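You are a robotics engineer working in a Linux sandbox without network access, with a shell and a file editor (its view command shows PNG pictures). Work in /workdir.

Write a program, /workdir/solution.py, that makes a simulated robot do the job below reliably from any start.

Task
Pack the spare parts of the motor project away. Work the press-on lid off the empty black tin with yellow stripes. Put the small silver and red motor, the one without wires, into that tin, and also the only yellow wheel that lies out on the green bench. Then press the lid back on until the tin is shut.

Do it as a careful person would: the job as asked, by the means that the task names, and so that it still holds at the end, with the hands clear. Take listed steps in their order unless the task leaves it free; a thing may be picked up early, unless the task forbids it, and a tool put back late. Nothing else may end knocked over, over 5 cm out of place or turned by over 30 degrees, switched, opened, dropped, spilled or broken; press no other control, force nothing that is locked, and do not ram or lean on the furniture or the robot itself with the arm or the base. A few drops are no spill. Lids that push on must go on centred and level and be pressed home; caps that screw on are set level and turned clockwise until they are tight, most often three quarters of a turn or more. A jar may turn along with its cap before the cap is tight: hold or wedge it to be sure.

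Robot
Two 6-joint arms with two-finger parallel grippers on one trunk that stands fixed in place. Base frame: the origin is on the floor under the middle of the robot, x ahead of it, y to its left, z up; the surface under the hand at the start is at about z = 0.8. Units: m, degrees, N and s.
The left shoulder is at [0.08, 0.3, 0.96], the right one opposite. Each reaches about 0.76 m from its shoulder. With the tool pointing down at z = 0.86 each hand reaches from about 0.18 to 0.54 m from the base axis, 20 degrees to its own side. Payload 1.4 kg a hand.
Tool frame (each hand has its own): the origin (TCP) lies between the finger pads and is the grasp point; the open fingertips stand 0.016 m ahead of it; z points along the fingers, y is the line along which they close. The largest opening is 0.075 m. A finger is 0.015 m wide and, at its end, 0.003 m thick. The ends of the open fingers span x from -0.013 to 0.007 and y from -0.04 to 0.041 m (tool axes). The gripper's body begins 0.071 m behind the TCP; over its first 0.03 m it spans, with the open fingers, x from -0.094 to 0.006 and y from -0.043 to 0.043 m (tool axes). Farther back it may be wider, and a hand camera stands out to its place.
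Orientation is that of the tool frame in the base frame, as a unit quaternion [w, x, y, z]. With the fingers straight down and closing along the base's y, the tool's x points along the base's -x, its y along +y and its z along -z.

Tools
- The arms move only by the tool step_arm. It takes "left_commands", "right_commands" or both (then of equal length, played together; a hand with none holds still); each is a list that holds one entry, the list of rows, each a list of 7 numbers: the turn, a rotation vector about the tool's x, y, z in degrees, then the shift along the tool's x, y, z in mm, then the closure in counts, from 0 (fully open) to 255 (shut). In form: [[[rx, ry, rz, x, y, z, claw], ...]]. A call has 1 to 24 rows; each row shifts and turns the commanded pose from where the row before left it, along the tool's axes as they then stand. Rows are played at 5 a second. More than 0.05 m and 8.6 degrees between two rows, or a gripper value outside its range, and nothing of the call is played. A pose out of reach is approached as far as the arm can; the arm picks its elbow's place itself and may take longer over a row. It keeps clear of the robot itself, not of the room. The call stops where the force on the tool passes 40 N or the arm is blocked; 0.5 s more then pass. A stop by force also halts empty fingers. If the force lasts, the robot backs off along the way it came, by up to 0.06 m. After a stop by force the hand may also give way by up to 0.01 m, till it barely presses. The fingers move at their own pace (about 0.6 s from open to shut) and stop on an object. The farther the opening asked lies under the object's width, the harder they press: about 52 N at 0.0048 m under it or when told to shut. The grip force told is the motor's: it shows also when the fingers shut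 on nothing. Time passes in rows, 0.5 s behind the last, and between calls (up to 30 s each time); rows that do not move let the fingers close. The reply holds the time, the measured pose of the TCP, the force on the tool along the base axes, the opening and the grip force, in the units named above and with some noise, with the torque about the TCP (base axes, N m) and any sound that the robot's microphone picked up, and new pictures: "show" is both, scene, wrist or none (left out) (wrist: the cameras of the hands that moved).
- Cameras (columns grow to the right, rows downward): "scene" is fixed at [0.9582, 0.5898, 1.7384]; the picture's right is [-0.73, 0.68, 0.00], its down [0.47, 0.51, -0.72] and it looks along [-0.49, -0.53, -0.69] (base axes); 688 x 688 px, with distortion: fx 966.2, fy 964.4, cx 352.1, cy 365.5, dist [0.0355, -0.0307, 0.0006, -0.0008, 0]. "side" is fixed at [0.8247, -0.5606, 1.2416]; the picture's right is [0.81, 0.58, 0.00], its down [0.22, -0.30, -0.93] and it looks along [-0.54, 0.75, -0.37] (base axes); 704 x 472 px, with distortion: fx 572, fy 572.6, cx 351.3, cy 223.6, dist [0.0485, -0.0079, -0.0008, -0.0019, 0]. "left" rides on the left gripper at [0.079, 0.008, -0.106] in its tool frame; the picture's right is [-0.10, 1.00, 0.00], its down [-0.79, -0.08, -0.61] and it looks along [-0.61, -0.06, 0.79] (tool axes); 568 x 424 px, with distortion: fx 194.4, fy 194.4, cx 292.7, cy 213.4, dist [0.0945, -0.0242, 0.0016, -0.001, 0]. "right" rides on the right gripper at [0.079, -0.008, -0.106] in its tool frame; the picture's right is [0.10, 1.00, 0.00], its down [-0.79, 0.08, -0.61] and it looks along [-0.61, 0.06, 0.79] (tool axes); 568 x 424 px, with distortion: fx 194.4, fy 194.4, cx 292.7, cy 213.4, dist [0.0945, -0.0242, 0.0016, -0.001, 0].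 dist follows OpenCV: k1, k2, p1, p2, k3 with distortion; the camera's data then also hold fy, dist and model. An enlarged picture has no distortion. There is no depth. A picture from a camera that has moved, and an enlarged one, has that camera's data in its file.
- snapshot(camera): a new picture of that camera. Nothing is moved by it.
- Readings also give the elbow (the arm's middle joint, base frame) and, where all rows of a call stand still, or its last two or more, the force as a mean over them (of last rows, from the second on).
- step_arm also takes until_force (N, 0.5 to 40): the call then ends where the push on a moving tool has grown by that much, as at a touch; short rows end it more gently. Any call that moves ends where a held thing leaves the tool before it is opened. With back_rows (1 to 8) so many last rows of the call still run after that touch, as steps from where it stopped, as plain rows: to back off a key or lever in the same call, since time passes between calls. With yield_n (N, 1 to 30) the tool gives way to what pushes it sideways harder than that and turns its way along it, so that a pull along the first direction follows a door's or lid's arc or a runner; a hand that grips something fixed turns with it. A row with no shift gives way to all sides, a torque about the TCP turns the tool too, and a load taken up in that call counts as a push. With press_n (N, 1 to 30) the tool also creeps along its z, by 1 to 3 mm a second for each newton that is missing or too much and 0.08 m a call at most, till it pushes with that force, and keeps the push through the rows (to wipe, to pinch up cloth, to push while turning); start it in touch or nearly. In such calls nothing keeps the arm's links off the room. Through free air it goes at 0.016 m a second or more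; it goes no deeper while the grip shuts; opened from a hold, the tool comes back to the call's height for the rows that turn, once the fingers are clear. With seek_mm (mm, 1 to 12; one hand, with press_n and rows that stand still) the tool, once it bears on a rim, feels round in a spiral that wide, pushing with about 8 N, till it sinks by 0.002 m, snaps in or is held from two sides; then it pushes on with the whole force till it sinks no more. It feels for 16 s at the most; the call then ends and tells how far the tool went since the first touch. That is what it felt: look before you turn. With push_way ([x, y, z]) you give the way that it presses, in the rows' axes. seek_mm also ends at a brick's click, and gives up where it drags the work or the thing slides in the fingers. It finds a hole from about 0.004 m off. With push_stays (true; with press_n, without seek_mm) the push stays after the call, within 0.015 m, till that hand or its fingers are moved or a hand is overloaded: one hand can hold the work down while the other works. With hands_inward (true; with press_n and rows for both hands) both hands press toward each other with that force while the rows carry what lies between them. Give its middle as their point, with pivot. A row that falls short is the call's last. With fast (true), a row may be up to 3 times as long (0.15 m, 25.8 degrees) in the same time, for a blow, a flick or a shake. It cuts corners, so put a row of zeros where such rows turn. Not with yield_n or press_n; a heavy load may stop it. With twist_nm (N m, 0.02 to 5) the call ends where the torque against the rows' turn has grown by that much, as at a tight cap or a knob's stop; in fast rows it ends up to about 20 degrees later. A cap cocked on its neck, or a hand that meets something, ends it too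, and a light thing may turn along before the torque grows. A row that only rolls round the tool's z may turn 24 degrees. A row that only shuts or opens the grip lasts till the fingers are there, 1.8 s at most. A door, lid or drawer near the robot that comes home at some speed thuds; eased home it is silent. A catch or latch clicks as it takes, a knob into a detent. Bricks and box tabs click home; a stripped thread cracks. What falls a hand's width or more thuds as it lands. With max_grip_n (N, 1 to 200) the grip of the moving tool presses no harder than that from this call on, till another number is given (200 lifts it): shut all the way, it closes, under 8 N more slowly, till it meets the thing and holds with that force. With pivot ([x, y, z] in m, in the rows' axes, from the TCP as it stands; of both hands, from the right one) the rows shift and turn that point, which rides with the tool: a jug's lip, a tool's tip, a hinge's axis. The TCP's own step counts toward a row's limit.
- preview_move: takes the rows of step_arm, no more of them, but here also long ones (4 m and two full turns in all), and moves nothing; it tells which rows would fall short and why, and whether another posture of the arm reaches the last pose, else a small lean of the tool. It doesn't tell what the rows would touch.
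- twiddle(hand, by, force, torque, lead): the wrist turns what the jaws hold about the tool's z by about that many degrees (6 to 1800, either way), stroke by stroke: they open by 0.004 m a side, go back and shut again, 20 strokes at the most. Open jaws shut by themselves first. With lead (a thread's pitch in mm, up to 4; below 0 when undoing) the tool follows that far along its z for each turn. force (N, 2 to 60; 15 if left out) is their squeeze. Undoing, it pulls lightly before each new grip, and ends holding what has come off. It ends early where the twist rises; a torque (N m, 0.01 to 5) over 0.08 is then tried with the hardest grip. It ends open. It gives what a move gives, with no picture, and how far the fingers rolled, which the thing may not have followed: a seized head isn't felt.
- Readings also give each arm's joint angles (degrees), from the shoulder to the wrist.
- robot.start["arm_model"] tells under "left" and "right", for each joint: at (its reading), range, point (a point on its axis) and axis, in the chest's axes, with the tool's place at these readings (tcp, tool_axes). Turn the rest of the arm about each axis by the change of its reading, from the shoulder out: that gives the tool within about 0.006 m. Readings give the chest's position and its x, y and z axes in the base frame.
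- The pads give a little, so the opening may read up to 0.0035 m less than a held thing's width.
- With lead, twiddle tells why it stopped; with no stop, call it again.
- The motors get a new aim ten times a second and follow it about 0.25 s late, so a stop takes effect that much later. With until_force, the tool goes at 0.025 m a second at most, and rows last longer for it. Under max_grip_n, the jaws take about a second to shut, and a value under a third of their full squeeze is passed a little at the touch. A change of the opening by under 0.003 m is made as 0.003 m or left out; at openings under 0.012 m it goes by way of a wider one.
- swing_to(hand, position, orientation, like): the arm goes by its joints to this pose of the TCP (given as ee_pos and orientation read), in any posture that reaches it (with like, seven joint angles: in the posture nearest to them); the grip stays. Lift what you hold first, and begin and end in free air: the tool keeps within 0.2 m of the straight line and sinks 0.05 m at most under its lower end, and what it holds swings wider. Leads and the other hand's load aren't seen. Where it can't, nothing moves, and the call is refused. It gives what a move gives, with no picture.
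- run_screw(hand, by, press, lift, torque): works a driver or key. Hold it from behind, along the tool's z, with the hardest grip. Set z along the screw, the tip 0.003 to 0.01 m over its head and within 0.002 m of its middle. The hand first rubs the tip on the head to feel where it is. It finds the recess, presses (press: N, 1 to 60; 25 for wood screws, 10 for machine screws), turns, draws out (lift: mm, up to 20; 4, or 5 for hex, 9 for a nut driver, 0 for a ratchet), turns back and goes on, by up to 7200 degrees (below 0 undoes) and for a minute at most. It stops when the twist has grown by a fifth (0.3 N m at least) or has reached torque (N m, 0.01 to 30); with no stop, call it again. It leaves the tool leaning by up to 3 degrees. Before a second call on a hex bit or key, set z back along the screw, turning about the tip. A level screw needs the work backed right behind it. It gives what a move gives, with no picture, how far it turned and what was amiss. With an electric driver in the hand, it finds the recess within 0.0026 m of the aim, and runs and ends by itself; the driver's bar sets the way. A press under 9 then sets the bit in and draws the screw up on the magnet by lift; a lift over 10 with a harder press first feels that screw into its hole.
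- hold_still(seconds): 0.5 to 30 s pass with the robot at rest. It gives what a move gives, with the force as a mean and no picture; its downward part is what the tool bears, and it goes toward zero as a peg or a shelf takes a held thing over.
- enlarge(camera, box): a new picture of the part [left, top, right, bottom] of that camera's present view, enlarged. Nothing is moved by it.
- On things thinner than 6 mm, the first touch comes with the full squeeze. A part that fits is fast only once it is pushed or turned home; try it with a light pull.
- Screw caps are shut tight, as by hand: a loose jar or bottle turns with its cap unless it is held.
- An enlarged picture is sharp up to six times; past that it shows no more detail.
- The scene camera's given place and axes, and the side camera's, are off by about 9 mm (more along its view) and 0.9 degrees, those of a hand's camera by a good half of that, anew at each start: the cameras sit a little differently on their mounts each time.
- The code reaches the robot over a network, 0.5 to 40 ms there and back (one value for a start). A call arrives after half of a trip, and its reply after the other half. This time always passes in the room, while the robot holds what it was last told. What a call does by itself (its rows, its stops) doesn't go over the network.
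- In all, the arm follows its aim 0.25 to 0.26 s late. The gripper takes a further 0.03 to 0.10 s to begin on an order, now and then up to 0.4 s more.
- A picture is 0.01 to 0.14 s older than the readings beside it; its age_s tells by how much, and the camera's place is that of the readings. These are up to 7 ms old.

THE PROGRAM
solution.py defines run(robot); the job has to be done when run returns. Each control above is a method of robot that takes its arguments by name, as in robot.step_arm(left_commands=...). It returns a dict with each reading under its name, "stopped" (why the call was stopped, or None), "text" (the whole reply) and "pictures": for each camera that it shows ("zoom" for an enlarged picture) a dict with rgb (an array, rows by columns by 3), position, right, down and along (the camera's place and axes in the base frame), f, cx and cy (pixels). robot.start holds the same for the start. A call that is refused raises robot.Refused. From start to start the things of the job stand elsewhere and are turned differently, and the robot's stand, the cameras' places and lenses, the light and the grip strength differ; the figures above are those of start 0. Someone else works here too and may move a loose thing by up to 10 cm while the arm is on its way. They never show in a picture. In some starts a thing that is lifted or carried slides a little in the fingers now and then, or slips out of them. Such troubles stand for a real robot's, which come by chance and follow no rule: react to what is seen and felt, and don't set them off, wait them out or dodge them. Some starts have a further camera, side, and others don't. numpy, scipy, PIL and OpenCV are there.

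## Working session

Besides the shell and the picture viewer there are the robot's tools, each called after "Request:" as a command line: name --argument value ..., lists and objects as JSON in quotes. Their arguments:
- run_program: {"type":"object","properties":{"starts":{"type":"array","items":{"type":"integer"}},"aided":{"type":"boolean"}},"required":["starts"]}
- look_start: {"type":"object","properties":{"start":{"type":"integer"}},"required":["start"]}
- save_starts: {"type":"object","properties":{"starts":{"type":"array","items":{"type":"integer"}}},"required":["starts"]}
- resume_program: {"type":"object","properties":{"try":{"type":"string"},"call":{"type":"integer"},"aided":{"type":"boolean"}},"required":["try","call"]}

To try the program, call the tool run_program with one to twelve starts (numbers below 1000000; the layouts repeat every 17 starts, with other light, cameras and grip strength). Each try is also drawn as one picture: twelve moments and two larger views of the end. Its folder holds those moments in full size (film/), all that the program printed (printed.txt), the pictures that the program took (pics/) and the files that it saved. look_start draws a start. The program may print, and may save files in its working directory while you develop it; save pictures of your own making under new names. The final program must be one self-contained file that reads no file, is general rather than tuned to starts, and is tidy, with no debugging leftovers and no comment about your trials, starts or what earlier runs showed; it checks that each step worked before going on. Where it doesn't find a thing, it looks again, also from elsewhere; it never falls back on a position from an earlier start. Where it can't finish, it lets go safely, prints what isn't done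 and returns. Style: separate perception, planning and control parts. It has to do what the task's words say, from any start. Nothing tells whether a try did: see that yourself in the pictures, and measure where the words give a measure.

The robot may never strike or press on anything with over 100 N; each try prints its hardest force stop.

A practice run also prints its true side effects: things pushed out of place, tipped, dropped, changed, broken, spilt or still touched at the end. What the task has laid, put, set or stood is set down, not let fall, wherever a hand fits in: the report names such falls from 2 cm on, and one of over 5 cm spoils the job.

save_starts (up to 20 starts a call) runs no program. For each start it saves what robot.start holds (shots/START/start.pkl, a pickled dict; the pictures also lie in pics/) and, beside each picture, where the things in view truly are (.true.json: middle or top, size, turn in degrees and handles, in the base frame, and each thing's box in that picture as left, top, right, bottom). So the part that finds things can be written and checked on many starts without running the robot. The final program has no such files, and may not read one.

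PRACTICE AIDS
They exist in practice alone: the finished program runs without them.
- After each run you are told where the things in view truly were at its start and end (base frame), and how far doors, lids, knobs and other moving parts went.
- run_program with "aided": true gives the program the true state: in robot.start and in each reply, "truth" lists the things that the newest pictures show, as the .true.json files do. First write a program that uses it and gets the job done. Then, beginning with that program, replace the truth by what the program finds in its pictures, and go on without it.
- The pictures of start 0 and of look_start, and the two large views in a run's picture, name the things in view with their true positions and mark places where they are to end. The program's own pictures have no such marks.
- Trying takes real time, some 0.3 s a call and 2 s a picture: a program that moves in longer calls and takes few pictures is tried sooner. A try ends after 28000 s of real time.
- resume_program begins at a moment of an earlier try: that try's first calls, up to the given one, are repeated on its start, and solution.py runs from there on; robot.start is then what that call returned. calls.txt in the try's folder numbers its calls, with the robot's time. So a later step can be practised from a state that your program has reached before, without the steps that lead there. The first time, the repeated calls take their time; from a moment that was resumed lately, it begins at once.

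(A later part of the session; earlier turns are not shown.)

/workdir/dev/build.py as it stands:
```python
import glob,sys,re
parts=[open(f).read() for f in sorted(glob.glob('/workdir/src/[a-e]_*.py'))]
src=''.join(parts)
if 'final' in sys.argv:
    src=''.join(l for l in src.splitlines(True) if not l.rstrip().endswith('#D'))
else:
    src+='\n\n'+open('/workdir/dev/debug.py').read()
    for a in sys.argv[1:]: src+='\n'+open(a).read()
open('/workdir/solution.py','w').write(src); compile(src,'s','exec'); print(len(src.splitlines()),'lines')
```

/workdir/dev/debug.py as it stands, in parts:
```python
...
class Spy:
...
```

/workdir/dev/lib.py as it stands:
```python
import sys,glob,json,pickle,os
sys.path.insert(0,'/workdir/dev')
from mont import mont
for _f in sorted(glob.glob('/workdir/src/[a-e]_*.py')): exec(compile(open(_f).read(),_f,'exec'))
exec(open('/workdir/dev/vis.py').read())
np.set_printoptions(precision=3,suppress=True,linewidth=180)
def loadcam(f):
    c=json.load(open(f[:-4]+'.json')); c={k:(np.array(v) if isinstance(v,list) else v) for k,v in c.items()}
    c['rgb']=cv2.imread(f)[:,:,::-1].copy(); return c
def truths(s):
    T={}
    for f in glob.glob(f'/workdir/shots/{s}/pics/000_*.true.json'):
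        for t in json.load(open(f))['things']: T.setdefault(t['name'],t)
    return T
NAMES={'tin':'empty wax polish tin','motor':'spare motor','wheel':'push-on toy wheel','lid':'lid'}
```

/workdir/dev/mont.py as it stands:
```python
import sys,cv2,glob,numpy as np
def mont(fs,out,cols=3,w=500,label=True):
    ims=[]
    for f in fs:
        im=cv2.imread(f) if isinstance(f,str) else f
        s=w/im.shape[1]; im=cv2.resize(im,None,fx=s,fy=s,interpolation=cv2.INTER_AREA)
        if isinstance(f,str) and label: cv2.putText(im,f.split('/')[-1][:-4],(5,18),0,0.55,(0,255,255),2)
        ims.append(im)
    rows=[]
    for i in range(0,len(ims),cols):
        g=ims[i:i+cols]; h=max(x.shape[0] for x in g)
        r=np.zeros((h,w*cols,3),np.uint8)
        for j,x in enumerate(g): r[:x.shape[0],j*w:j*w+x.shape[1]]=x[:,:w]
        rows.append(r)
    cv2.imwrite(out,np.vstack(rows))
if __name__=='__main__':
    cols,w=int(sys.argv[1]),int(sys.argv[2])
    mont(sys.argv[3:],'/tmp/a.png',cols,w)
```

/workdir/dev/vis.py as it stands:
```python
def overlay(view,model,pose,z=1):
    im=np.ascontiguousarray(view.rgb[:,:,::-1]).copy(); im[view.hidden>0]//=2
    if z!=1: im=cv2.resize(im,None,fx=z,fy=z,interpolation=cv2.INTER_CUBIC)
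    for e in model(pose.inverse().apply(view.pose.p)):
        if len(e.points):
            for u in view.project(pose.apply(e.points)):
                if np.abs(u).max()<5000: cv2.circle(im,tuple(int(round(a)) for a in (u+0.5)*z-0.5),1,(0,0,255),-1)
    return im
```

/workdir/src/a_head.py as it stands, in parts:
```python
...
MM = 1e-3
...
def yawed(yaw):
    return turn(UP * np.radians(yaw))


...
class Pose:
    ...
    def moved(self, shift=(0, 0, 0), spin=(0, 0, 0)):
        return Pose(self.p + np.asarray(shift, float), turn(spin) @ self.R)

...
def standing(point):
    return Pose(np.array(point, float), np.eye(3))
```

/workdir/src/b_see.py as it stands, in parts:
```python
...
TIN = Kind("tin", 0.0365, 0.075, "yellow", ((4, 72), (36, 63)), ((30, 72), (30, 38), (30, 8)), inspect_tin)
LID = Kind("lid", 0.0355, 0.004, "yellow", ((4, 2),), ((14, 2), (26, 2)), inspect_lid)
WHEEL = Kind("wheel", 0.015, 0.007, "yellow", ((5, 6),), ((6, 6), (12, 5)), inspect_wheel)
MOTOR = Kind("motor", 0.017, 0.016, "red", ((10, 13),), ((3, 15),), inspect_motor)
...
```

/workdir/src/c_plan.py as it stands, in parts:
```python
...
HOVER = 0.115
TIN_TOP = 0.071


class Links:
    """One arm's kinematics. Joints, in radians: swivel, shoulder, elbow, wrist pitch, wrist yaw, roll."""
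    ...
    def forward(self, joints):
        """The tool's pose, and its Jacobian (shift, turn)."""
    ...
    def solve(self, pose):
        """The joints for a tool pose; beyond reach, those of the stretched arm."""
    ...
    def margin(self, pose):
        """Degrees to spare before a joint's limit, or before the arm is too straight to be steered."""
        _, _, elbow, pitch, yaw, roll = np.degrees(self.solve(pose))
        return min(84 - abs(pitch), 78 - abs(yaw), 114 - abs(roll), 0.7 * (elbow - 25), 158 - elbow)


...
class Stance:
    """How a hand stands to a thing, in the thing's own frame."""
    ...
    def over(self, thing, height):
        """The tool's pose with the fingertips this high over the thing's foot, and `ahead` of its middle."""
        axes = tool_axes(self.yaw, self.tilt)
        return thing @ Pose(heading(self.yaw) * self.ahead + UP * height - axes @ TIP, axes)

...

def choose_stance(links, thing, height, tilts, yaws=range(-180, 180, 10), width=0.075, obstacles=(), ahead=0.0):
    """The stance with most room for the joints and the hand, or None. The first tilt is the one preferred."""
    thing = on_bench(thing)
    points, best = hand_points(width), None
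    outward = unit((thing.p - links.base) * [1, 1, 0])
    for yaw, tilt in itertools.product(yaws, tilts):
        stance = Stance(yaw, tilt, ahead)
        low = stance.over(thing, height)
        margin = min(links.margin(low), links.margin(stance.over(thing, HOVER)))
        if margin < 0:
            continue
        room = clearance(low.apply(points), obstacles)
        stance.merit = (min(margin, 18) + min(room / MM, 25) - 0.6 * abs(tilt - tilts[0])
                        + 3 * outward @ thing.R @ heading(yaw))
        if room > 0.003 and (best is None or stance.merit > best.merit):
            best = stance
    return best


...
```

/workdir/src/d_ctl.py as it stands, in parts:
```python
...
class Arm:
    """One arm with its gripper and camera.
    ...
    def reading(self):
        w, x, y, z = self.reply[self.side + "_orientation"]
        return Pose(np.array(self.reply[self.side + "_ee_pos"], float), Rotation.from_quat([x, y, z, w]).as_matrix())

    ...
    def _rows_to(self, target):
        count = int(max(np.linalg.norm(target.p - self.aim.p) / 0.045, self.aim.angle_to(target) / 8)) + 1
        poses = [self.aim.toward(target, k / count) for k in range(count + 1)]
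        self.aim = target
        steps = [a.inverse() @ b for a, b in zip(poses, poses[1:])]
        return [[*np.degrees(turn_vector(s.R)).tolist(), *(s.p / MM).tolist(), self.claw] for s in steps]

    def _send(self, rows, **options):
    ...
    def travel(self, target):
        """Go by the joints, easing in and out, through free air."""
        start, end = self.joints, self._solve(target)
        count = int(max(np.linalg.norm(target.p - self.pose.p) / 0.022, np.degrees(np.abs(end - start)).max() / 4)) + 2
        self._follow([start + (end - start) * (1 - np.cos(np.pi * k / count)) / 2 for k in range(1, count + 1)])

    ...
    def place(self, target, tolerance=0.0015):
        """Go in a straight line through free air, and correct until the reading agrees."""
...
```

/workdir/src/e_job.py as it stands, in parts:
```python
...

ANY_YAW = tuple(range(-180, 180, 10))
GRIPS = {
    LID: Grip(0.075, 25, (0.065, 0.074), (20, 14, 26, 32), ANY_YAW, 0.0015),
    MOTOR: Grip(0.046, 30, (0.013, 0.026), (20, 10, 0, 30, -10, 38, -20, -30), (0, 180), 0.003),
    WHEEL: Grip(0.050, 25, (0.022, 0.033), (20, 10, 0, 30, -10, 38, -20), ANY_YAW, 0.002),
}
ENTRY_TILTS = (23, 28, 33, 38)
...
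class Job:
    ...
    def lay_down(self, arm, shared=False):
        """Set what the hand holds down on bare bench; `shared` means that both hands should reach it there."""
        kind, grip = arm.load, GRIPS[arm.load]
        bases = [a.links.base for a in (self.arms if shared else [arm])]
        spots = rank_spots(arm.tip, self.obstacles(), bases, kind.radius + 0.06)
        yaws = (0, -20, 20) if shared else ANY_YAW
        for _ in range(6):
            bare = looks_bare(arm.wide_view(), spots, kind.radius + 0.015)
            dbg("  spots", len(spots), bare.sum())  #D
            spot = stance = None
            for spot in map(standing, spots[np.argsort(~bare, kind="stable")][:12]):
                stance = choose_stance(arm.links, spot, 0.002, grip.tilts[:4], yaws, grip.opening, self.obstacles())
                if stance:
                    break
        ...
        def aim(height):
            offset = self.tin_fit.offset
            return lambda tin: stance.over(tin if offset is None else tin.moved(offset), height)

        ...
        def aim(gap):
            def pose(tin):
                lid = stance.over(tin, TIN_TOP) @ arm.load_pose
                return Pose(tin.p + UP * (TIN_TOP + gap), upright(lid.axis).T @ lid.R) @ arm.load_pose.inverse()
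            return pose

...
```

```bash
cd /workdir; sed -i 's/84 - abs(pitch)/86 - abs(pitch - 13.75)/' src/c_plan.py; cd dev; cat > t_reach.py <<'E'
from lib import *
L=Links([0.06,0.3,0.96]);R=Links([0.06,-0.3,0.96])
f=lambda s: s and (s.yaw,s.tilt,round(s.merit))
for s in range(17):
    T=truths(s); P={k:standing([*T[NAMES[k.name]]['centre'][:2],0.8]) for k in (TIN,MOTOR,WHEEL)}; P[MOTOR].R=yawed(90)
    o=[]
    for k in (MOTOR,WHEEL):
        g=GRIPS[k]; o.append([f(choose_stance(A,P[k],0.002,g.tilts,g.yaws,g.opening,[(TIN,P[TIN])])) for A in (L,R)])
    print(s,'lid',[f(choose_stance(A,P[TIN],TIN_TOP,GRIPS[LID].tilts)) for A in (L,R)],'entry',[f(choose_stance(A,P[TIN],0.035,ENTRY_TILTS)) for A in (L,R)],o)
E
python3 t_reach.py; python3 - <<'E'
from lib import *
R=Links([0.06,-0.3,0.96])
for xy in ((0.515,-0.102),(0.515,-0.052),(0.56,-0.05),(0.6,-0.12)):
  for yaw in (90,65):
    for h in (0.002,0.06,0.115):
        print(xy,yaw,h,[round(R.margin(Stance(yaw,t).over(standing([*xy,0.8]),h))) for t in (0,10,20,30,38)], np.degrees(R.solve(Stance(yaw,20).over(standing([*xy,0.8]),h))).round())
d=pickle.load(open('../shots/0/start.pkl','rb')); print([j['range'] for j in d['arm_model']['right']['joints']] if 'joints' in d['arm_model']['right'] else d['arm_model']['right'])
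E
```

```text
0 lid [(-40, 20, 44), (40, 26, 42)] entry [(-40, 23, 46), (40, 23, 43)] [[None, (0, 20, 32)], [(-20, 20, 41), None]]
1 lid [(-40, 26, 42), (40, 20, 46)] entry [(-40, 23, 46), (40, 23, 46)] [[None, (0, 38, 29)], [(0, 30, 40), None]]
2 lid [(-20, 20, 46), None] entry [(-20, 23, 46), None] [[None, (0, 20, 43)], [(-20, 38, 35), (60, 38, 4)]]
3 lid [(-20, 20, 46), (50, 32, 27)] entry [(-20, 23, 46), (50, 38, 37)] [[(180, 38, 34), (0, 20, 44)], [(0, 20, 46), None]]
4 lid [(-40, 20, 46), (50, 20, 45)] entry [(-40, 23, 46), (50, 23, 46)] [[(180, 38, 4), (0, 20, 44)], [(-20, 20, 46), (30, 38, 16)]]
5 lid [(-20, 20, 46), (50, 32, 27)] entry [(-20, 23, 46), (50, 38, 37)] [[(180, 38, 34), (0, 20, 44)], [(-20, 20, 38), None]]
6 lid [(-50, 20, 46), (40, 20, 46)] entry [(-50, 23, 46), (40, 23, 46)] [[None, (0, 38, 18)], [(-20, 20, 46), None]]
7 lid [(-40, 20, 46), (40, 26, 42)] entry [(-40, 23, 46), (40, 23, 46)] [[None, (0, 38, 29)], [(-20, 20, 46), None]]
8 lid [(-30, 20, 46), (40, 32, 39)] entry [(-30, 23, 46), (40, 33, 40)] [[None, (0, 30, 39)], [(-20, 20, 46), (60, 38, 35)]]
9 lid [(-30, 20, 46), (50, 26, 42)] entry [(-30, 23, 46), (50, 23, 46)] [[None, (0, 20, 43)], [(0, 20, 46), None]]
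10 lid [(-20, 20, 46), (50, 32, 24)] entry [(-20, 23, 46), (50, 38, 35)] [[None, (0, 38, 29)], [(-10, 20, 46), None]]
11 lid [(-40, 26, 42), (40, 20, 46)] entry [(-40, 23, 46), (40, 23, 46)] [[None, (0, 38, 30)], [(-20, 20, 46), (50, 38, 31)]]
12 lid [(-20, 20, 46), (60, 32, 32)] entry [(-20, 23, 46), (60, 38, 37)] [[(180, 30, 39), (0, 20, 45)], [(-10, 30, 37), (20, 38, 32)]]
13 lid [(-40, 20, 46), (50, 20, 46)] entry [(-40, 23, 46), (50, 23, 46)] [[None, (0, 20, 43)], [(-10, 20, 46), None]]
14 lid [(-30, 20, 46), (50, 26, 42)] entry [(-30, 23, 46), (50, 23, 45)] [[None, (0, 38, 29)], [(-10, 20, 46), None]]
15 lid [(-30, 20, 46), (40, 32, 37)] entry [(-30, 23, 46), (40, 33, 40)] [[None, (0, 20, 44)], [(0, 20, 46), None]]
16 lid [(-30, 20, 46), (40, 32, 28)] entry [(-30, 23, 46), (40, 38, 37)] [[None, (0, 20, 43)], [(50, 20, 40), (50, 38, 31)]]
(0.515, -0.102) 90 0.002 [-1, 10, 17, 22, 25] [21. 54. 49. 70. 19. 68.]
(0.515, -0.102) 90 0.06 [-18, 1, 10, 17, 21] [21. 51. 40. 81. 19. 68.]
(0.515, -0.102) 90 0.115 [-18, -18, -2, 8, 13] [21. 54. 22. 96. 19. 68.]
(0.515, -0.102) 65 0.002 [-18, 10, 23, 32, 39] [22. 49. 57. 58. 14. 41.]
(0.515, -0.102) 65 0.06 [-18, 2, 17, 28, 35] [22. 46. 49. 69. 14. 41.]
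(0.515, -0.102) 65 0.115 [-18, -18, 8, 21, 29] [22. 46. 36. 82. 14. 41.]
(0.515, -0.052) 90 0.002 [-18, -3, 9, 17, 22] [27. 59. 39. 73. 18. 62.]
(0.515, -0.052) 90 0.06 [-18, -18, 1, 11, 17] [27. 59. 26. 86. 18. 62.]
(0.515, -0.052) 90 0.115 [-18, -18, -18, 1, 9] [ 27.  66.   0. 105.  18.  62.]
(0.515, -0.052) 65 0.002 [-18, -3, 16, 28, 35] [27. 54. 48. 62. 12. 36.]
(0.515, -0.052) 65 0.06 [-18, -18, 10, 23, 31] [27. 52. 39. 73. 12. 36.]
(0.515, -0.052) 65 0.115 [-18, -18, -3, 16, 26] [27. 55. 21. 88. 12. 36.]
(0.56, -0.05) 90 0.002 [-18, -18, -18, -6, 4] [25. 79.  0. 92. 18. 64.]
(0.56, -0.05) 90 0.06 [-18, -18, -18, -18, -6] [25. 73.  0. 98. 18. 64.]
(0.56, -0.05) 90 0.115 [-18, -18, -18, -18, -18] [ 25.  68.   0. 104.  18.  64.]
(0.56, -0.05) 65 0.002 [-18, -18, -8, 14, 23] [25. 72. 14. 79. 13. 38.]
(0.56, -0.05) 65 0.06 [-18, -18, -18, 7, 19] [25. 73.  0. 92. 13. 38.]
(0.56, -0.05) 65 0.115 [-18, -18, -18, -6, 11] [25. 67.  0. 97. 13. 38.]
(0.6, -0.12) 90 0.002 [-18, -18, -18, -18, -18] [16. 79.  0. 95. 19. 73.]
(0.6, -0.12) 90 0.06 [-18, -18, -18, -18, -18] [ 16.  73.   0. 101.  19.  73.]
(0.6, -0.12) 90 0.115 [-18, -18, -18, -18, -18] [ 16.  68.   0. 106.  19.  73.]
(0.6, -0.12) 65 0.002 [-18, -18, -18, 4, 15] [17. 79.  0. 87. 15. 46.]
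(0.6, -0.12) 65 0.06 [-18, -18, -18, -6, 10] [17. 73.  0. 93. 15. 46.]
(0.6, -0.12) 65 0.115 [-18, -18, -18, -18, -1] [17. 68.  0. 99. 15. 46.]
{'at': [0.26, 26.77, 0.0, 93.31, 59.75, 89.45, -0.22], 'range': [[-148.0, 173.0], [-88.0, 118.0], [0.0, 0.0], [2.0, 175.0], [-88.0, 88.0], [2.0, 178.0], [-118.0, 118.0]], 'point': [[0.06, -0.3, -0.0409], [0.08, -0.2999, 0.0], [0.08, -0.2999, 0.0], [0.1989, -0.2994, 0.2357], [0.441, -0.2983, 0.1648], [0.4807, -0.2981, 0.091], [0.4413, -0.298, 0.0556]], 'axis': [[0.0, 0.0, 1.0], [-0.0045, 1.0, 0.0], [0.0, 0.0, 0.0], [-0.0045, 1.0, 0.0], [-0.0045, 1.0, 0.0], [-1.0, -0.0045, -0.003], [0.003, 0.0096, -1.0]], 'slides': [False, False, False, False, False, False, False], 'tcp': [0.3977, -0.2971, -0.0756], 'tool_axes': [[-1.0, -0.0082, -0.0031], [-0.0083, 0.9999, 0.0096], [0.003, 0.0096, -1.0]]}
```

```bash
cd /workdir/src; python3 - <<'E'
s=open('c_plan.py').read()
s=s.replace('''TIN_TOP = 0.071
''','''TIN_TOP = 0.071
ANY_YAW = tuple((yaw, 0) for yaw in range(-180, 180, 10))
LENGTHWISE = tuple((yaw + off, 0.4 * abs(off)) for yaw in (0, 180) for off in (0, -10, 10, -20, 20))
''')
s=s.replace("yaws=range(-180, 180, 10)","yaws=ANY_YAW").replace("for yaw, tilt in itertools.product(yaws, tilts):","for (yaw, cost), tilt in itertools.product(yaws, tilts):")
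s=s.replace("abs(tilt - tilts[0])\n","abs(tilt - tilts[0]) - cost\n")
s=s.replace('''or None. The first tilt is the one preferred."""''','''or None.

    The first tilt is the one preferred; each yaw comes with a cost.
    """''')
open('c_plan.py','w').write(s)
s=open('e_job.py').read()
s=s.replace("ANY_YAW = tuple(range(-180, 180, 10))\n","").replace("(0, 180), 0.003","LENGTHWISE, 0.003").replace("yaws = (0, -20, 20) if shared else ANY_YAW","yaws = LENGTHWISE if shared else ANY_YAW")
open('e_job.py','w').write(s)
E
cd ..; python3 dev/build.py
```

```text
1386 lines
```

Request:
run_program --starts '[0]' --aided true

```text
start 0: the program ran to its end; ended at 331 s after 478 calls; force stops 0; side effects: tin wax is still touched; tin wax/cap is still touched; picture: runs/025_start0/film.png
truly, at the start (base frame, m): empty wax polish tin middle [0.455, 0.015, 0.835], turned -75.0 degrees; spare motor middle [0.515, -0.152, 0.808], turned -90.0 degrees; push-on toy wheel middle [0.524, 0.12, 0.803], turned -104.0 degrees; lolly stick middle [0.603, 0.425, 0.801], turned -92.0 degrees; white motor lead middle [0.664, -0.252, 0.809]; wood offcut middle [0.63, -0.44, 0.805], turned -75.0 degrees; lolly stick middle [0.625, 0.44, 0.801], turned -87.0 degrees; lid middle [0.455, 0.015, 0.873], turned -75.0 degrees; wired motor middle [0.675, -0.223, 0.808], turned 90.0 degrees; blue motor lead middle [0.683, -0.256, 0.809]; hot glue stick middle [0.679, 0.381, 0.803], turned -171.0 degrees; hot glue stick middle [0.696, 0.365, 0.803], turned 177.0 degrees; sawn pine block middle [0.7, -0.385, 0.81], turned 5.0 degrees; wood offcut middle [0.615, -0.53, 0.805], turned -35.0 degrees; hot glue stick middle [0.717, 0.37, 0.803], turned 4.0 degrees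; ringed propeller middle [0.669, -0.083, 0.816], turned -90.0 degrees
truly, at the end (base frame, m): empty wax polish tin middle [0.366, 0.024, 0.872], turned -77.0 degrees; spare motor middle [0.515, -0.152, 0.808], turned -90.0 degrees; push-on toy wheel middle [0.524, 0.12, 0.803], turned -104.0 degrees; lid middle [0.369, 0.022, 0.909], turned -77.0 degrees; toy phone bottle middle [0.668, -0.003, 0.81], turned 87.0 degrees; stalked bottle cap middle [0.671, -0.064, 0.81], turned 89.0 degrees; ringed propeller middle [0.669, -0.083, 0.816], turned -90.0 degrees; wood offcut middle [0.63, -0.44, 0.805], turned -75.0 degrees; wood offcut middle [0.615, -0.53, 0.805], turned -35.0 degrees; sawn pine block middle [0.7, -0.385, 0.81], turned 5.0 degrees; blue motor lead middle [0.683, -0.256, 0.809]; notched wooden stick middle [0.748, -0.001, 0.809], turned -90.0 degrees; wired motor middle [0.675, -0.223, 0.808], turned 90.0 degrees; sanding block middle [0.66, -0.63, 0.815], turned -10.0 degrees
truly, parts that move: black push-in terminal turns from 0 (shut) to 90 (open) degrees: 0 at the start, 0 to 0 on the way, 0 at the end; red push-in terminal turns from 0 (shut) to 90 (open) degrees: 0 at the start, 0 to 0 on the way, 0 at the end; red spare motor shaft turns from 0 (shut) to 360 (open) degrees: 0 at the start, 0 to 0 on the way, 0 at the end; wired motor shaft turns from 0 (shut) to 360 (open) degrees: 0 at the start, 0 to 0 on the way, 0 at the end; pinwheel pin turns from 0 (shut) to 360 (open) degrees: 0 at the start, 0 to 0 on the way, 0 at the end
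52]   spots 220 1
[256]   spots 219 0
Setback: no bare place was found for the lid
[263]   spots 277 22
[267]   spots 256 41
[271]   spots 237 63
[275]   spots 222 12
[279]   spots 210 42
[283]   spots 195 5
Setback: no bare place was found for the lid
[290]   spots 277 24
[294]   spots 256 54
[298]   spots 235 19
[302]   spots 220 42
[306]   spots 211 46
[310]   spots 196 2
Setback: no bare place was found for the lid
[317]   spots 277 30
[321]   spots 256 13
[325]   spots 236 44
[329]   spots 215 46
[333]   spots 202 26
[337]   spots 190 25
Setback: no bare place was found for the lid
[344]   spots 277 11
[348]   spots 256 44
[352]   spots 236 12
[356]   spots 217 3
[360]   spots 210 0
[364]   spots 193 49
Setback: no bare place was found for the lid
[371]   spots 277 64
[375]   spots 259 58
[379]   spots 238 61
[383]   spots 223 44
[387]   spots 208 33
[391]   spots 199 60
Setback: no bare place was found for the lid
[398]   spots 277 33
[402]   spots 256 61
[406]   spots 235 23
[410]   spots 221 55
[414]   spots 213 29
[418]   spots 198 2
Setback: no bare place was found for the lid
[425]   spots 277 23
[429]   spots 256 9
[433]   spots 236 31
[437]   spots 216 42
[441]   spots 204 14
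[445]   spots 189 0
Setback: no bare place was found for the lid
[452]   spots 277 44
[456]   spots 258 80
[460]   spots 237 39
[464]   spots 222 63
[468]   spots 207 16
[472]   spots 198 46
Setback: no bare place was found for the lid
Not done: taking the lid off, putting the motor in, putting the wheel in, pressing the lid on
calls 478 t 331.0 looks 47 place: n 12 iters 5.9 unsettled 9
....................................................................................................................................................................................................................................................................................................................................................................................................................................................................................................................................................................................................................................................................................................................................................................................................................................................................................................................................
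```

```bash
cd /workdir; head -90 runs/025_start0/printed.txt | cut -c1-220
```

```text
[10]     see tin 010_zoom [460.18  26.74 824.32] lean 0.8 rim 100 band 100 foot 94 flank 56 dot 100
[12]     see motor 012_zoom [ 480.59 -201.28  743.7 ] lean 0.0 cap 92 top 95 alone 92
[14]     see motor 014_zoom [ 483.17 -106.09  764.67] lean 0.0 cap 79 top 98 alone 90
[16]     see motor 016_zoom None None None
[18]     see motor 018_zoom None None None
[20]     see motor 020_zoom [ 480.6  -201.27  743.7 ] lean 0.0 cap 92 top 95 alone 92
[21]     see motor 021_zoom None None None
[22]     see motor 022_zoom None None None
[24]     see motor 024_zoom [ 483.2  -106.11  764.67] lean 0.0 cap 79 top 98 alone 90
[25]     see motor 025_zoom [667.8  -27.64 808.83] lean 0.0 cap 59 top 95 alone 19
[27]     see wheel 027_zoom None None None
[29]     see wheel 029_zoom None None None
[31]     see wheel 031_zoom None None None
[33]     see wheel 033_zoom None None None
[35]     see wheel 035_zoom None None None
[36]     see wheel 036_zoom None None None
[37]     see wheel 037_zoom None None None
[39]     see wheel 039_zoom None None None
[40]     see wheel 040_zoom None None None
[41]     see wheel 041_zoom None None None
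[43]     see wheel 043_zoom None None None
[44]     see wheel 044_zoom None None None
[45]     see wheel 045_zoom None None None
[47]     see wheel 047_zoom None None None
[48]     see wheel 048_zoom None None None
[49]     see wheel 049_zoom None None None
[49] DONE getting ready
[49] engage tin left Stance(yaw=-30, tilt=20, ahead=0.0, merit=np.float64(45.33163549943488)) [0.46 0.03 0.8 ]
[51]     see tin 051_zoom [446.21  21.43 799.64] lean 3.3 rim 99 band 100 foot 82 flank 75 lid 100 dot 100
[54]     see tin 054_zoom [452.72  21.6  799.45] lean 0.1 rim 99 band 100 foot 93 flank 67 lid 100 dot 100
[54]   line_up tin h 94.2 err [-0.98 -0.83 -0.24] ang 0.7
[61]     see tin 061_zoom [454.16  23.58 799.32] lean 0.0 rim 100 band 100 foot 93 flank 67 lid 100 dot 100
[61]   line_up tin h 80.5 err [1.63 1.12 0.47] ang 0.2
[66]     see tin 066_zoom [454.66  23.88 799.28] lean 0.0 rim 99 band 100 foot 93 flank 67 lid 100 dot 100
[66]   line_up tin h 81.3 err [ 0.1  -0.26 -0.29] ang 0.1
[76]     see tin 076_zoom [454.67  23.69 798.97] lean 0.0 rim 93 band 100 foot 93 flank 71 lid 100 dot 100
[76]   line_up tin h 67.9 err [-0.59 -1.42  0.65] ang 0.6
[86]     see tin 086_zoom [454.31  23.44 798.99] lean 0.0 rim 98 band 100 foot 93 flank 73 lid 100 dot 100
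[86]   line_up tin h 70.6 err [-2.27 -0.32 -2.1 ] ang 0.5
[96]     see tin 096_zoom [453.55  21.44 799.77] lean 0.2 rim 98 band 100 foot 95 flank 71 lid 100 dot 100
[96]   line_up tin h 68.7 err [-0.03 -1.68 -0.16] ang 0.7
[106]     see tin 106_zoom [452.84  21.9  799.06] lean 0.2 rim 99 band 100 foot 95 flank 69 lid 100 dot 100
[106]   line_up tin h 71.6 err [-1.13  2.14 -3.13] ang 0.4
[107]   pry 68.5 seen 71.6 0.0684 
[109]     see tin 109_zoom None None None
[111]     see tin 111_zoom [448.31  21.79 810.68] lean 1.4 rim 96 band 100 foot 98 flank 88 lid 100 dot 100
[123]     see tin 123_zoom [450.    22.28 799.2 ] lean 1.4 rim 98 band 100 foot 95 flank 90 lid 100 dot 100
[123]   line_up tin h 67.3 err [-5.05  0.79  0.11] ang 1.3
[133]     see tin 133_zoom [446.79  21.62 798.65] lean 0.1 rim 98 band 100 foot 95 flank 83 lid 100 dot 100
[133]   line_up tin h 67.4 err [ 0.22 -0.43 -0.03] ang 0.3
[134]   pry 67.4 seen 67.4 0.0702 
[136]     see tin 136_zoom None None None
[138]     see tin 138_zoom [437.9   25.31 805.77] lean 1.8 rim 96 band 100 foot 98 flank 88 lid 100 dot 100
[150]     see tin 150_zoom [441.83  24.65 799.56] lean 1.8 rim 97 band 100 foot 93 flank 89 lid 96 dot 100
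[150]   line_up tin h 69.4 err [-9.18  3.67 -1.24] ang 1.8
[160]     see tin 160_zoom [438.25  25.53 798.8 ] lean 0.0 rim 95 band 100 foot 95 flank 90 lid 100 dot 100
[160]   line_up tin h 69.4 err [-1.87 -0.72 -1.19] ang 0.4
[170]     see tin 170_zoom [439.    26.52 799.17] lean 0.1 rim 98 band 100 foot 95 flank 85 lid 100 dot 100
[170]   line_up tin h 67.5 err [-0.18 -0.01  0.69] ang 0.3
[171]   pry 68.2 seen 67.5 0.0702 
[173]     see tin 173_zoom [429.57  34.3  804.41] lean 2.1 rim 93 band 100 foot 95 flank 88 mouth 0
[175]     see tin 175_zoom None None None
[177]     see tin 177_zoom [423.86  40.35 832.98] lean 2.7 rim 62 band 100 foot 98 flank 88 lid 100 dot 100
[178]     see tin 178_zoom [424.76  39.9  834.15] lean 1.5 rim 56 band 100 foot 0 flank 95 dot 97
Setback: the tin is not where it was
[182]   spots 277 11
[186]   spots 256 45
[190]   spots 235 4
[194]   spots 221 20
[198]   spots 210 2
[202]   spots 194 0
Setback: no bare place was found for the lid
[209]   spots 277 36
[213]   spots 256 62
[217]   spots 235 13
[221]   spots 222 45
[225]   spots 203 46
[229]   spots 193 22
Setback: no bare place was found for the lid
[236]   spots 277 11
[240]   spots 256 24
[244]   spots 235 4
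[248]   spots 226 2
[252]   spots 220 1
[256]   spots 219 0
Setback: no bare place was found for the lid
[263]   spots 277 22
[267]   spots 256 41
[271]   spots 237 63
[275]   spots 222 12
```

View /workdir/runs/025_start0/film.png

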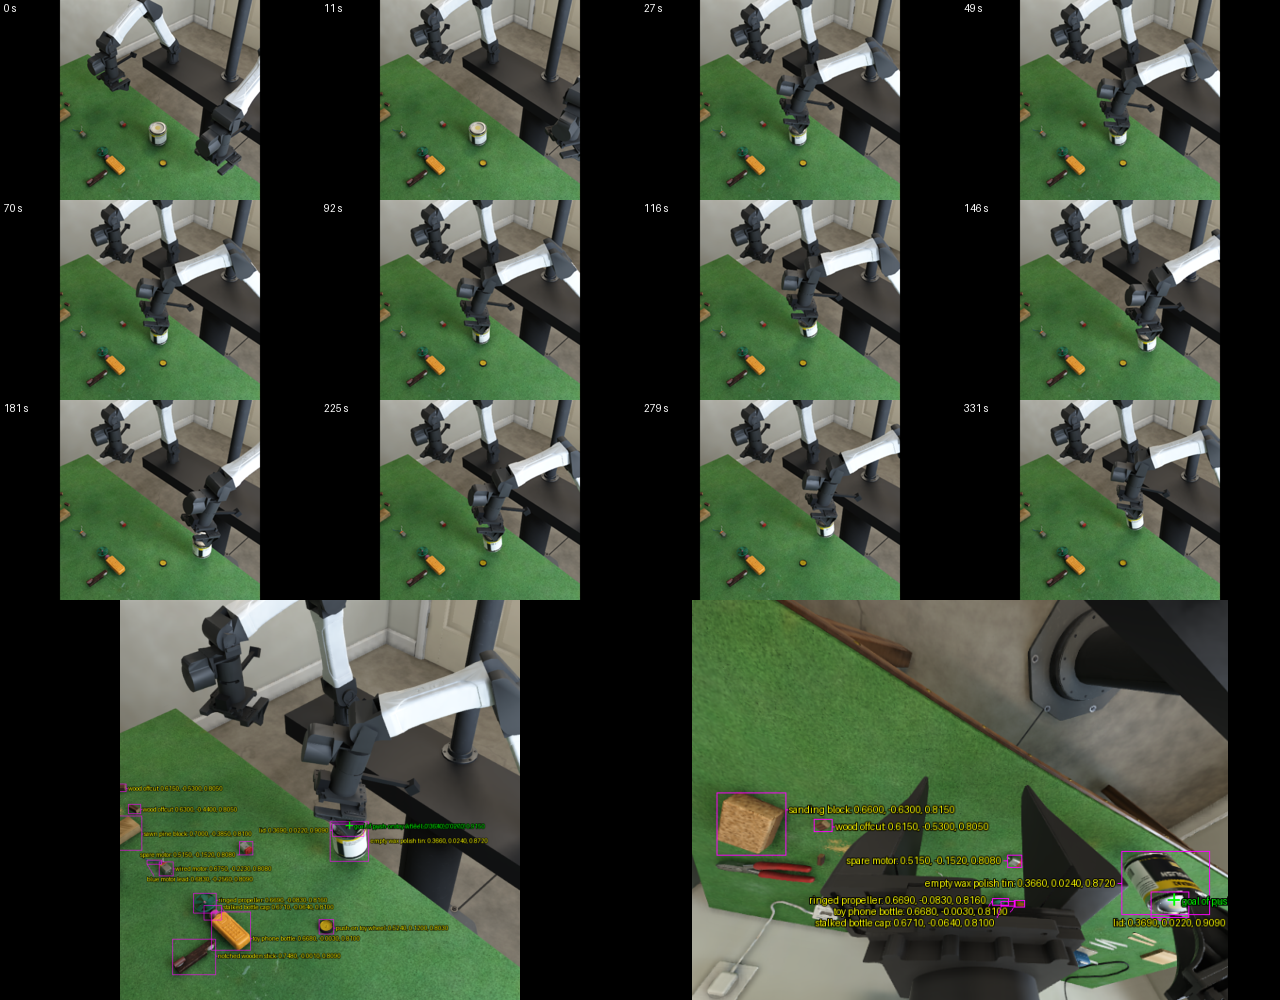

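```bash
cd /workdir; cat > dev/x1.py <<'E'
def run(robot):
    robot=Spy(robot); A=Arm(robot,'left'); rng=np.random.default_rng(1); D=[]
    send=A._send
    def s2(rows,**k):
        send(rows,**k); D.append(dict(aim=A.links.solve(A.aim),got=A.links.solve(A.reading),p=A.reading.p,ap=A.aim.p,q=A.reply['left_joint angles'],n=len(rows),t=A.reply['time_s']))
    A._send=s2
    T=standing([0.455,0.1,0.8]); st=Stance(-30,20)
    A.travel(st.over(T,0.13))
    for i in range(5):
        tg=st.over(T.moved(rng.normal(size=3)*0.003),0.13-0.012*(i%3)); n=len(D); A.place(tg,0.0005)
        print(i,[tuple(((d['p']-tg.p)/MM).round(1).tolist()) for d in D[n:]])
    # open loop staircase per joint, with rests
    q0=A.links.solve(A.aim)
    for d in list(np.arange(1,8)*0.25)+list(1.75-np.arange(1,15)*0.25)+[-1.75]*2+list(-1.75+np.arange(1,5)*0.5)+[.25,.25]:
        A._send(A._rows_to(A.links.forward(q0+np.radians(d)*np.array([0.5,1,-0.7,1,1,1]))[0]))
    pickle.dump(D,open('ctl.pkl','wb'))
    print('.'*900)
E
python3 dev/build.py dev/x1.py;  python3 dev/mont.py 4 400 runs/025_start0/pics/{012,027,029,031}_zoom.png
```

```text
1404 lines[ WARN:0@0.014] global loadsave.cpp:275 findDecoder imread_('runs/025_start0/pics/012_zoom.png'): can't open/read file: check file path/integrity
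Traceback (most recent call last):
  File "/workdir/dev/mont.py", line 18, in <module>
    mont(sys.argv[3:],'/tmp/a.png',cols,w)
    ~~~~^^^^^^^^^^^^^^^^^^^^^^^^^^^^^^^^^^
  File "/workdir/dev/mont.py", line 6, in mont
    s=w/im.shape[1]; im=cv2.resize(im,None,fx=s,fy=s,interpolation=cv2.INTER_AREA)
        ^^^^^^^^
AttributeError: 'NoneType' object has no attribute 'shape'
```

Request:
run_program --starts '[0]'

```text
start 0: the program ran to its end; ended at 50 s after 67 calls; force stops 0; side effects: none; picture: runs/026_start0/film.png
truly, at the start (base frame, m): empty wax polish tin middle [0.455, 0.015, 0.835], turned -75.0 degrees; spare motor middle [0.515, -0.152, 0.808], turned -90.0 degrees; push-on toy wheel middle [0.524, 0.12, 0.803], turned -104.0 degrees; lolly stick middle [0.603, 0.425, 0.801], turned -92.0 degrees; white motor lead middle [0.664, -0.252, 0.809]; wood offcut middle [0.63, -0.44, 0.805], turned -75.0 degrees; lolly stick middle [0.625, 0.44, 0.801], turned -87.0 degrees; lid middle [0.455, 0.015, 0.873], turned -75.0 degrees; wired motor middle [0.675, -0.223, 0.808], turned 90.0 degrees; blue motor lead middle [0.683, -0.256, 0.809]; hot glue stick middle [0.679, 0.381, 0.803], turned -171.0 degrees; hot glue stick middle [0.696, 0.365, 0.803], turned 177.0 degrees; sawn pine block middle [0.7, -0.385, 0.81], turned 5.0 degrees; wood offcut middle [0.615, -0.53, 0.805], turned -35.0 degrees; hot glue stick middle [0.717, 0.37, 0.803], turned 4.0 degrees; ringed propeller middle [0.669, -0.083, 0.816], turned -90.0 degrees
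truly, at the end (base frame, m): empty wax polish tin middle [0.455, 0.015, 0.835], turned -75.0 degrees; spare motor middle [0.515, -0.152, 0.808], turned -90.0 degrees; push-on toy wheel middle [0.524, 0.12, 0.803], turned -104.0 degrees; lid middle [0.455, 0.015, 0.873], turned -75.0 degrees; toy phone bottle middle [0.668, -0.003, 0.81], turned 87.0 degrees; white motor lead middle [0.664, -0.252, 0.809]; wood offcut middle [0.63, -0.44, 0.805], turned -75.0 degrees; stalked bottle cap middle [0.671, -0.064, 0.81], turned 89.0 degrees; wired motor middle [0.675, -0.223, 0.808], turned 90.0 degrees; blue motor lead middle [0.683, -0.256, 0.809]; ringed propeller middle [0.669, -0.083, 0.816], turned -90.0 degrees; sawn pine block middle [0.7, -0.385, 0.81], turned 5.0 degrees; wood offcut middle [0.615, -0.53, 0.805], turned -35.0 degrees; notched wooden stick middle [0.748, -0.001, 0.809], turned -90.0 degrees; black push-in terminal middle [0.757, -0.291, 0.809], turned to 0.0 degrees (shut 0.0, open 90.0); red push-in terminal middle [0.757, -0.309, 0.809], turned to 0.0 degrees (shut 0.0, open 90.0)
truly, parts that move: black push-in terminal turns from 0 (shut) to 90 (open) degrees: 0 at the start, 0 to 0 on the way, 0 at the end; red push-in terminal turns from 0 (shut) to 90 (open) degrees: 0 at the start, 0 to 0 on the way, 0 at the end
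0 [(-0.2, -1.1, -0.3), (-0.5, 1.4, -1.5), (-0.6, -1.0, 0.3), (0.6, 0.6, 0.2), (-0.6, -0.3, 0.3), (-0.1, 1.3, -0.1), (-0.6, -0.7, 0.1), (0.2, 1.3, -0.1), (0.5, -1.3, 0.1)]
1 [(1.9, -0.8, -0.3), (0.4, -0.2, -0.1)]
2 [(0.1, -1.6, 3.7), (0.3, 0.8, -0.8), (-0.2, -1.1, -0.2), (1.1, 1.4, -0.6), (-0.4, -0.4, -1.1), (0.2, 0.4, -1.0), (-0.4, -0.6, -0.7), (0.6, 0.4, -0.6), (-1.2, -1.0, 0.2)]
3 [(-2.5, -1.1, -2.2), (1.2, -0.1, 4.4), (-0.9, -1.3, 2.3), (-0.3, 0.8, -1.4), (-1.0, -0.7, -1.0), (0.9, 1.6, -0.4), (0.1, -0.5, 0.2)]
4 [(0.2, -1.8, 2.0), (0.1, 0.8, -2.4), (-0.7, -1.0, -2.0), (0.6, 0.8, 0.5), (-0.4, -0.4, 0.8), (1.0, 1.5, 0.5), (0.0, -0.4, 0.5), (0.5, 1.1, 0.5), (-0.3, -0.4, 0.5)]
....................................................................................................................................................................................................................................................................................................................................................................................................................................................................................................................................................................................................................................................................................................................................................................................................................................................................................................................................
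```

View /tmp/a.png

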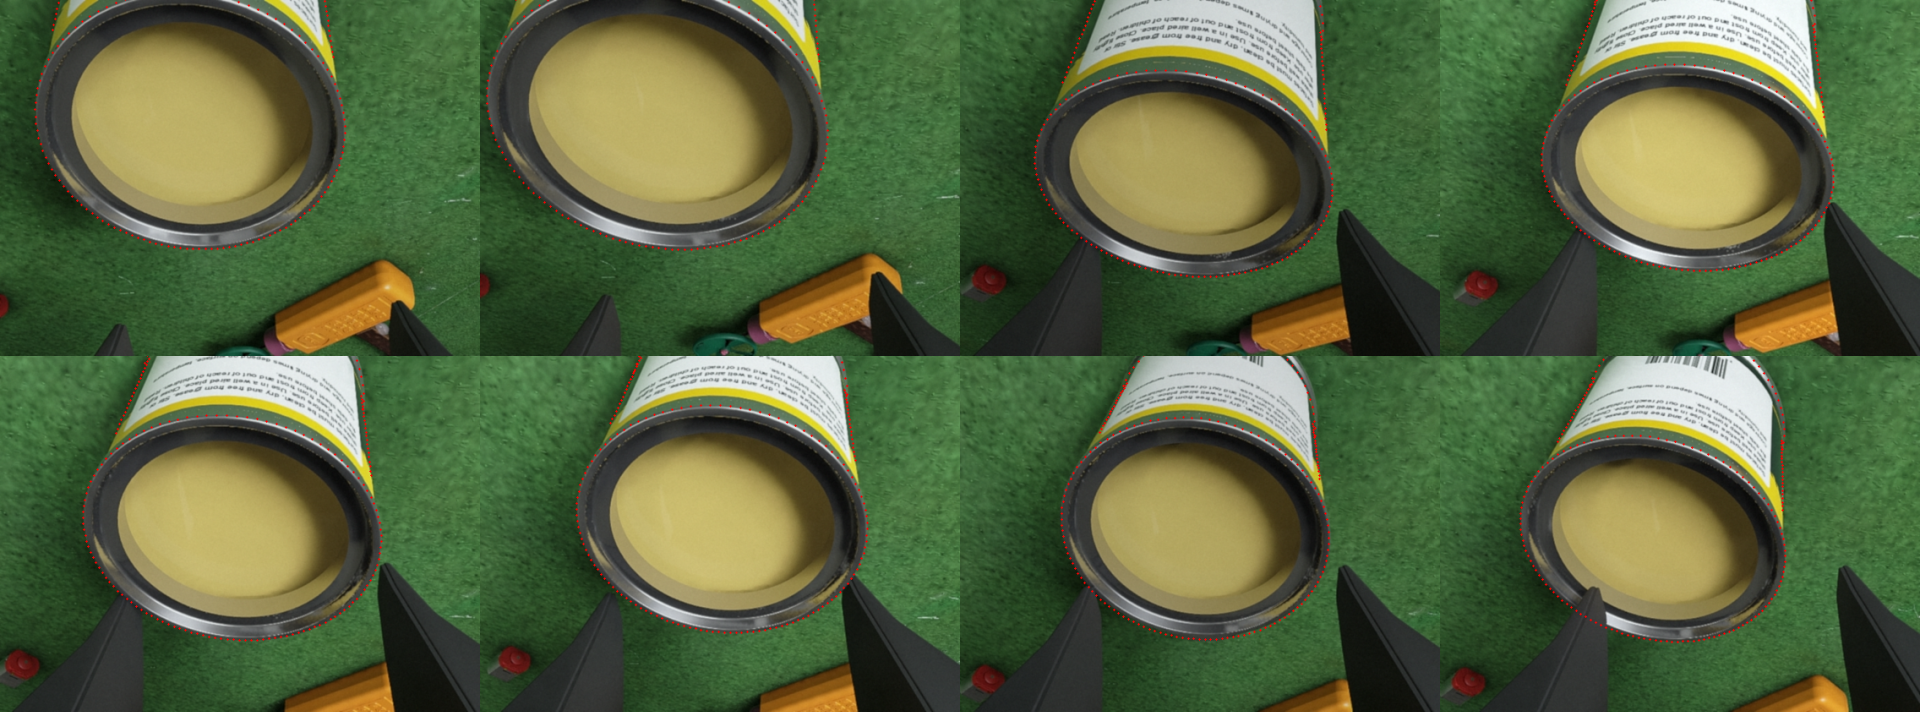

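```bash
cd /workdir; ls runs/025_start0/pics | grep png | head -30 | tr '\n' ' '; head -14 runs/025_start0/calls.txt; python3 - <<'E'
import pickle,numpy as np
np.set_printoptions(precision=2,suppress=True,linewidth=200,sign=' ',floatmode='fixed')
D=pickle.load(open('runs/026_start0/ctl.pkl','rb'))
q0=D[-28]['aim']
for d in D[-29:]: print(np.degrees(d['aim']-q0),np.degrees(d['got']-d['aim']),(d['p']-d['ap'])*1000,d['q'][:2])
print()
q0=D[1]['aim']
for d in D[1:10]: print(np.degrees(d['aim']-q0),np.degrees(d['got']-d['aim']),np.degrees(d['got']-q0)[:3],d['n'])
E
```

```text
000_left.png 000_right.png 000_scene.png 000_side.png 001_left.png 002_right.png 003_zoom.png 004_zoom.png 010_scene.png 011_zoom.png 012_scene.png 013_zoom.png 014_side.png 015_zoom.png 016_left.png 017_zoom.png 018_right.png 019_zoom.png 020_scene.png 021_zoom.png 022_zoom.png 023_zoom.png 024_side.png 025_zoom.png 026_zoom.png 027_scene.png 028_zoom.png 029_side.png 030_zoom.png 031_left.png 1 0.1 s snapshot
2 0.1 s snapshot
3 0.2 s enlarge
4 0.2 s enlarge
5 1.6 s step_arm
6 4.1 s step_arm
7 5.5 s step_arm
8 8.0 s step_arm
9 8.0 s snapshot
10 8.8 s enlarge
11 9.1 s snapshot
12 9.3 s enlarge
13 9.5 s snapshot
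14 9.7 s enlarge
[-0.12 -0.25  0.18 -0.25 -0.25 -0.25] [ 0.04 -0.58  0.01  0.03 -0.18 -0.34] [ 0.22 -0.01  4.12] [27.1, 28.0]
[ 0.00  0.00  0.00  0.00  0.00  0.00] [-0.04 -0.49  0.14 -0.02 -0.12 -0.21] [-0.50 -0.31  2.81] [27.0, 28.4]
[ 0.13  0.25 -0.18  0.25  0.25  0.25] [-0.10  0.00 -0.33  0.41 -0.16 -0.28] [-0.60 -0.82  1.40] [26.9, 29.0]
[ 0.25  0.50 -0.35  0.50  0.50  0.50] [-0.15 -0.37  0.00 -0.04  0.04 -0.08] [-0.10 -1.02  2.68] [26.8, 29.0]
[ 0.38  0.75 -0.52  0.75  0.75  0.75] [-0.23 -0.61  0.21 -0.31 -0.21 -0.24] [-0.30 -2.23  3.55] [26.8, 29.0]
[ 0.50  1.00 -0.70  1.00  1.00  1.00] [-0.19 -0.51  0.20 -0.11 -0.22 -0.21] [-0.98 -1.64  2.72] [26.6, 29.4]
[ 0.63  1.25 -0.88  1.25  1.25  1.25] [-0.14 -0.40  0.26 -0.08 -0.33 -0.15] [-1.36 -1.45  1.68] [26.5, 29.8]
[ 0.50  1.00 -0.70  1.00  1.00  1.00] [ 0.02 -0.07 -0.14  0.20 -0.06  0.07] [-0.18 -0.04  1.12] [26.5, 29.7]
[ 0.38  0.75 -0.52  0.75  0.75  0.75] [-0.04  0.15 -0.21  0.34  0.08  0.15] [-0.60  0.07 -0.25] [26.6, 29.7]
[ 0.25  0.50 -0.35  0.50  0.50  0.50] [ 0.01  0.29 -0.21  0.17  0.28  0.23] [ 0.40  0.58 -1.12] [26.7, 29.7]
[ 0.13  0.25 -0.18  0.25  0.25  0.25] [ 0.08  0.67 -0.61  0.50  0.47  0.07] [ 1.10  1.58 -2.10] [26.8, 29.7]
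[ 0.00  0.00  0.00  0.00  0.00  0.00] [ 0.07  0.74 -0.20  0.23  0.13  0.07] [-0.10  0.99 -4.49] [26.9, 29.6]
[-0.12 -0.25  0.18 -0.25 -0.25 -0.25] [ 0.16  0.87 -0.27  0.32  0.17  0.24] [ 0.12  1.69 -5.18] [26.9, 29.5]
[-0.25 -0.50  0.35 -0.50 -0.50 -0.50] [ 0.21  1.17 -0.60  0.66  0.32  0.47] [ 0.35  2.29 -5.87] [27.0, 29.5]
[-0.38 -0.75  0.52 -0.75 -0.75 -0.75] [ 0.15  0.90 -0.21  0.34  0.30  0.34] [-0.12  1.98 -5.67] [27.1, 29.0]
[-0.50 -1.00  0.70 -1.00 -1.00 -1.00] [ 0.19  1.19 -0.52  0.75  0.27  0.35] [-0.38  2.38 -6.48] [27.3, 29.0]
[-0.62 -1.25  0.88 -1.25 -1.25 -1.25] [ 0.16  1.04 -0.58  0.65  0.40  0.38] [ 0.37  2.17 -5.09] [27.4, 28.6]
[-0.75 -1.50  1.05 -1.50 -1.50 -1.50] [ 0.06  0.63 -0.11  0.12  0.24  0.43] [ 0.03  0.86 -4.10] [27.7, 28.0]
[-0.88 -1.75  1.23 -1.75 -1.75 -1.75] [ 0.03  0.90 -0.29  0.37  0.45  0.36] [-0.01  1.45 -5.32] [27.8, 28.0]
[-1.00 -2.00  1.40 -2.00 -2.00 -2.00] [ 0.03  0.71 -0.04  0.08  0.31  0.30] [-0.04  1.03 -5.05] [27.9, 27.5]
[-1.12 -2.25  1.58 -2.25 -2.25 -2.25] [ 0.01  0.97 -0.35  0.54  0.42  0.36] [-0.55  1.42 -5.68] [28.0, 27.5]
[-1.12 -2.25  1.58 -2.25 -2.25 -2.25] [ 0.01  0.97 -0.35  0.54  0.42  0.36] [-0.55  1.42 -5.68] [28.0, 27.5]
[-1.12 -2.25  1.58 -2.25 -2.25 -2.25] [ 0.01  0.97 -0.35  0.54  0.42  0.36] [-0.55  1.42 -5.68] [28.0, 27.5]
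[-0.88 -1.75  1.23 -1.75 -1.75 -1.75] [-0.05  0.37  0.16 -0.13 -0.06  0.03] [-0.61 -0.35 -3.42] [27.8, 27.5]
[-0.62 -1.25  0.88 -1.25 -1.25 -1.25] [-0.23  0.03 -0.04  0.20 -0.15 -0.23] [-1.53 -1.43 -0.19] [27.8, 27.6]
[-0.38 -0.75  0.52 -0.75 -0.75 -0.75] [-0.21 -0.50  0.47 -0.42 -0.51 -0.32] [-1.42 -2.42  1.53] [27.5, 27.6]
[-0.12 -0.25  0.18 -0.25 -0.25 -0.25] [-0.34 -0.80  0.61 -0.51 -0.17 -0.20] [-1.58 -2.51  3.02] [27.4, 27.8]
[-0.12 -0.25  0.18 -0.25 -0.25 -0.25] [-0.34 -0.80  0.61 -0.51 -0.17 -0.20] [-1.58 -2.51  3.02] [27.4, 27.9]
[-0.12 -0.25  0.18 -0.25 -0.25 -0.25] [-0.34 -0.80  0.61 -0.51 -0.17 -0.20] [-1.58 -2.51  3.02] [27.4, 27.9]

[ 0.00  0.00  0.00  0.00  0.00  0.00] [-0.36  0.70  0.08 -0.11  0.17  0.31] [-0.36  0.70  0.08] 1
[ 0.11 -0.08  0.56 -0.00  0.00  0.00] [-0.20  0.71 -0.14 -0.12  0.19  0.29] [-0.09  0.64  0.42] 1
[-0.44 -0.10 -0.15  0.00  0.00  0.00] [ 0.06  0.71  0.24 -0.02  0.16  0.22] [-0.37  0.61  0.09] 1
[ 0.13  1.05 -0.18 -0.00  0.00  0.00] [-0.27 -0.33  0.12  0.04  0.21  0.10] [-0.15  0.72 -0.05] 1
[-0.40 -0.07  0.37  0.00  0.00  0.00] [ 0.12  0.72 -0.36  0.14  0.08  0.03] [-0.28  0.65  0.01] 1
[ 0.10  1.12 -0.22  0.00  0.00 -0.00] [-0.19 -0.38  0.16  0.27  0.13 -0.03] [-0.09  0.74 -0.06] 1
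[-0.46  1.21 -0.36 -0.00  0.00  0.00] [ 0.09 -0.37  0.12  0.35  0.18 -0.02] [-0.37  0.83 -0.25] 1
[ 0.07  1.25 -0.43  0.00  0.00  0.00] [-0.15 -0.47  0.30  0.27  0.12 -0.08] [-0.07  0.79 -0.13] 1
[-0.50  1.30 -0.52 -0.00  0.00  0.00] [ 0.10 -0.39  0.19  0.13  0.24  0.00] [-0.40  0.91 -0.33] 1
```

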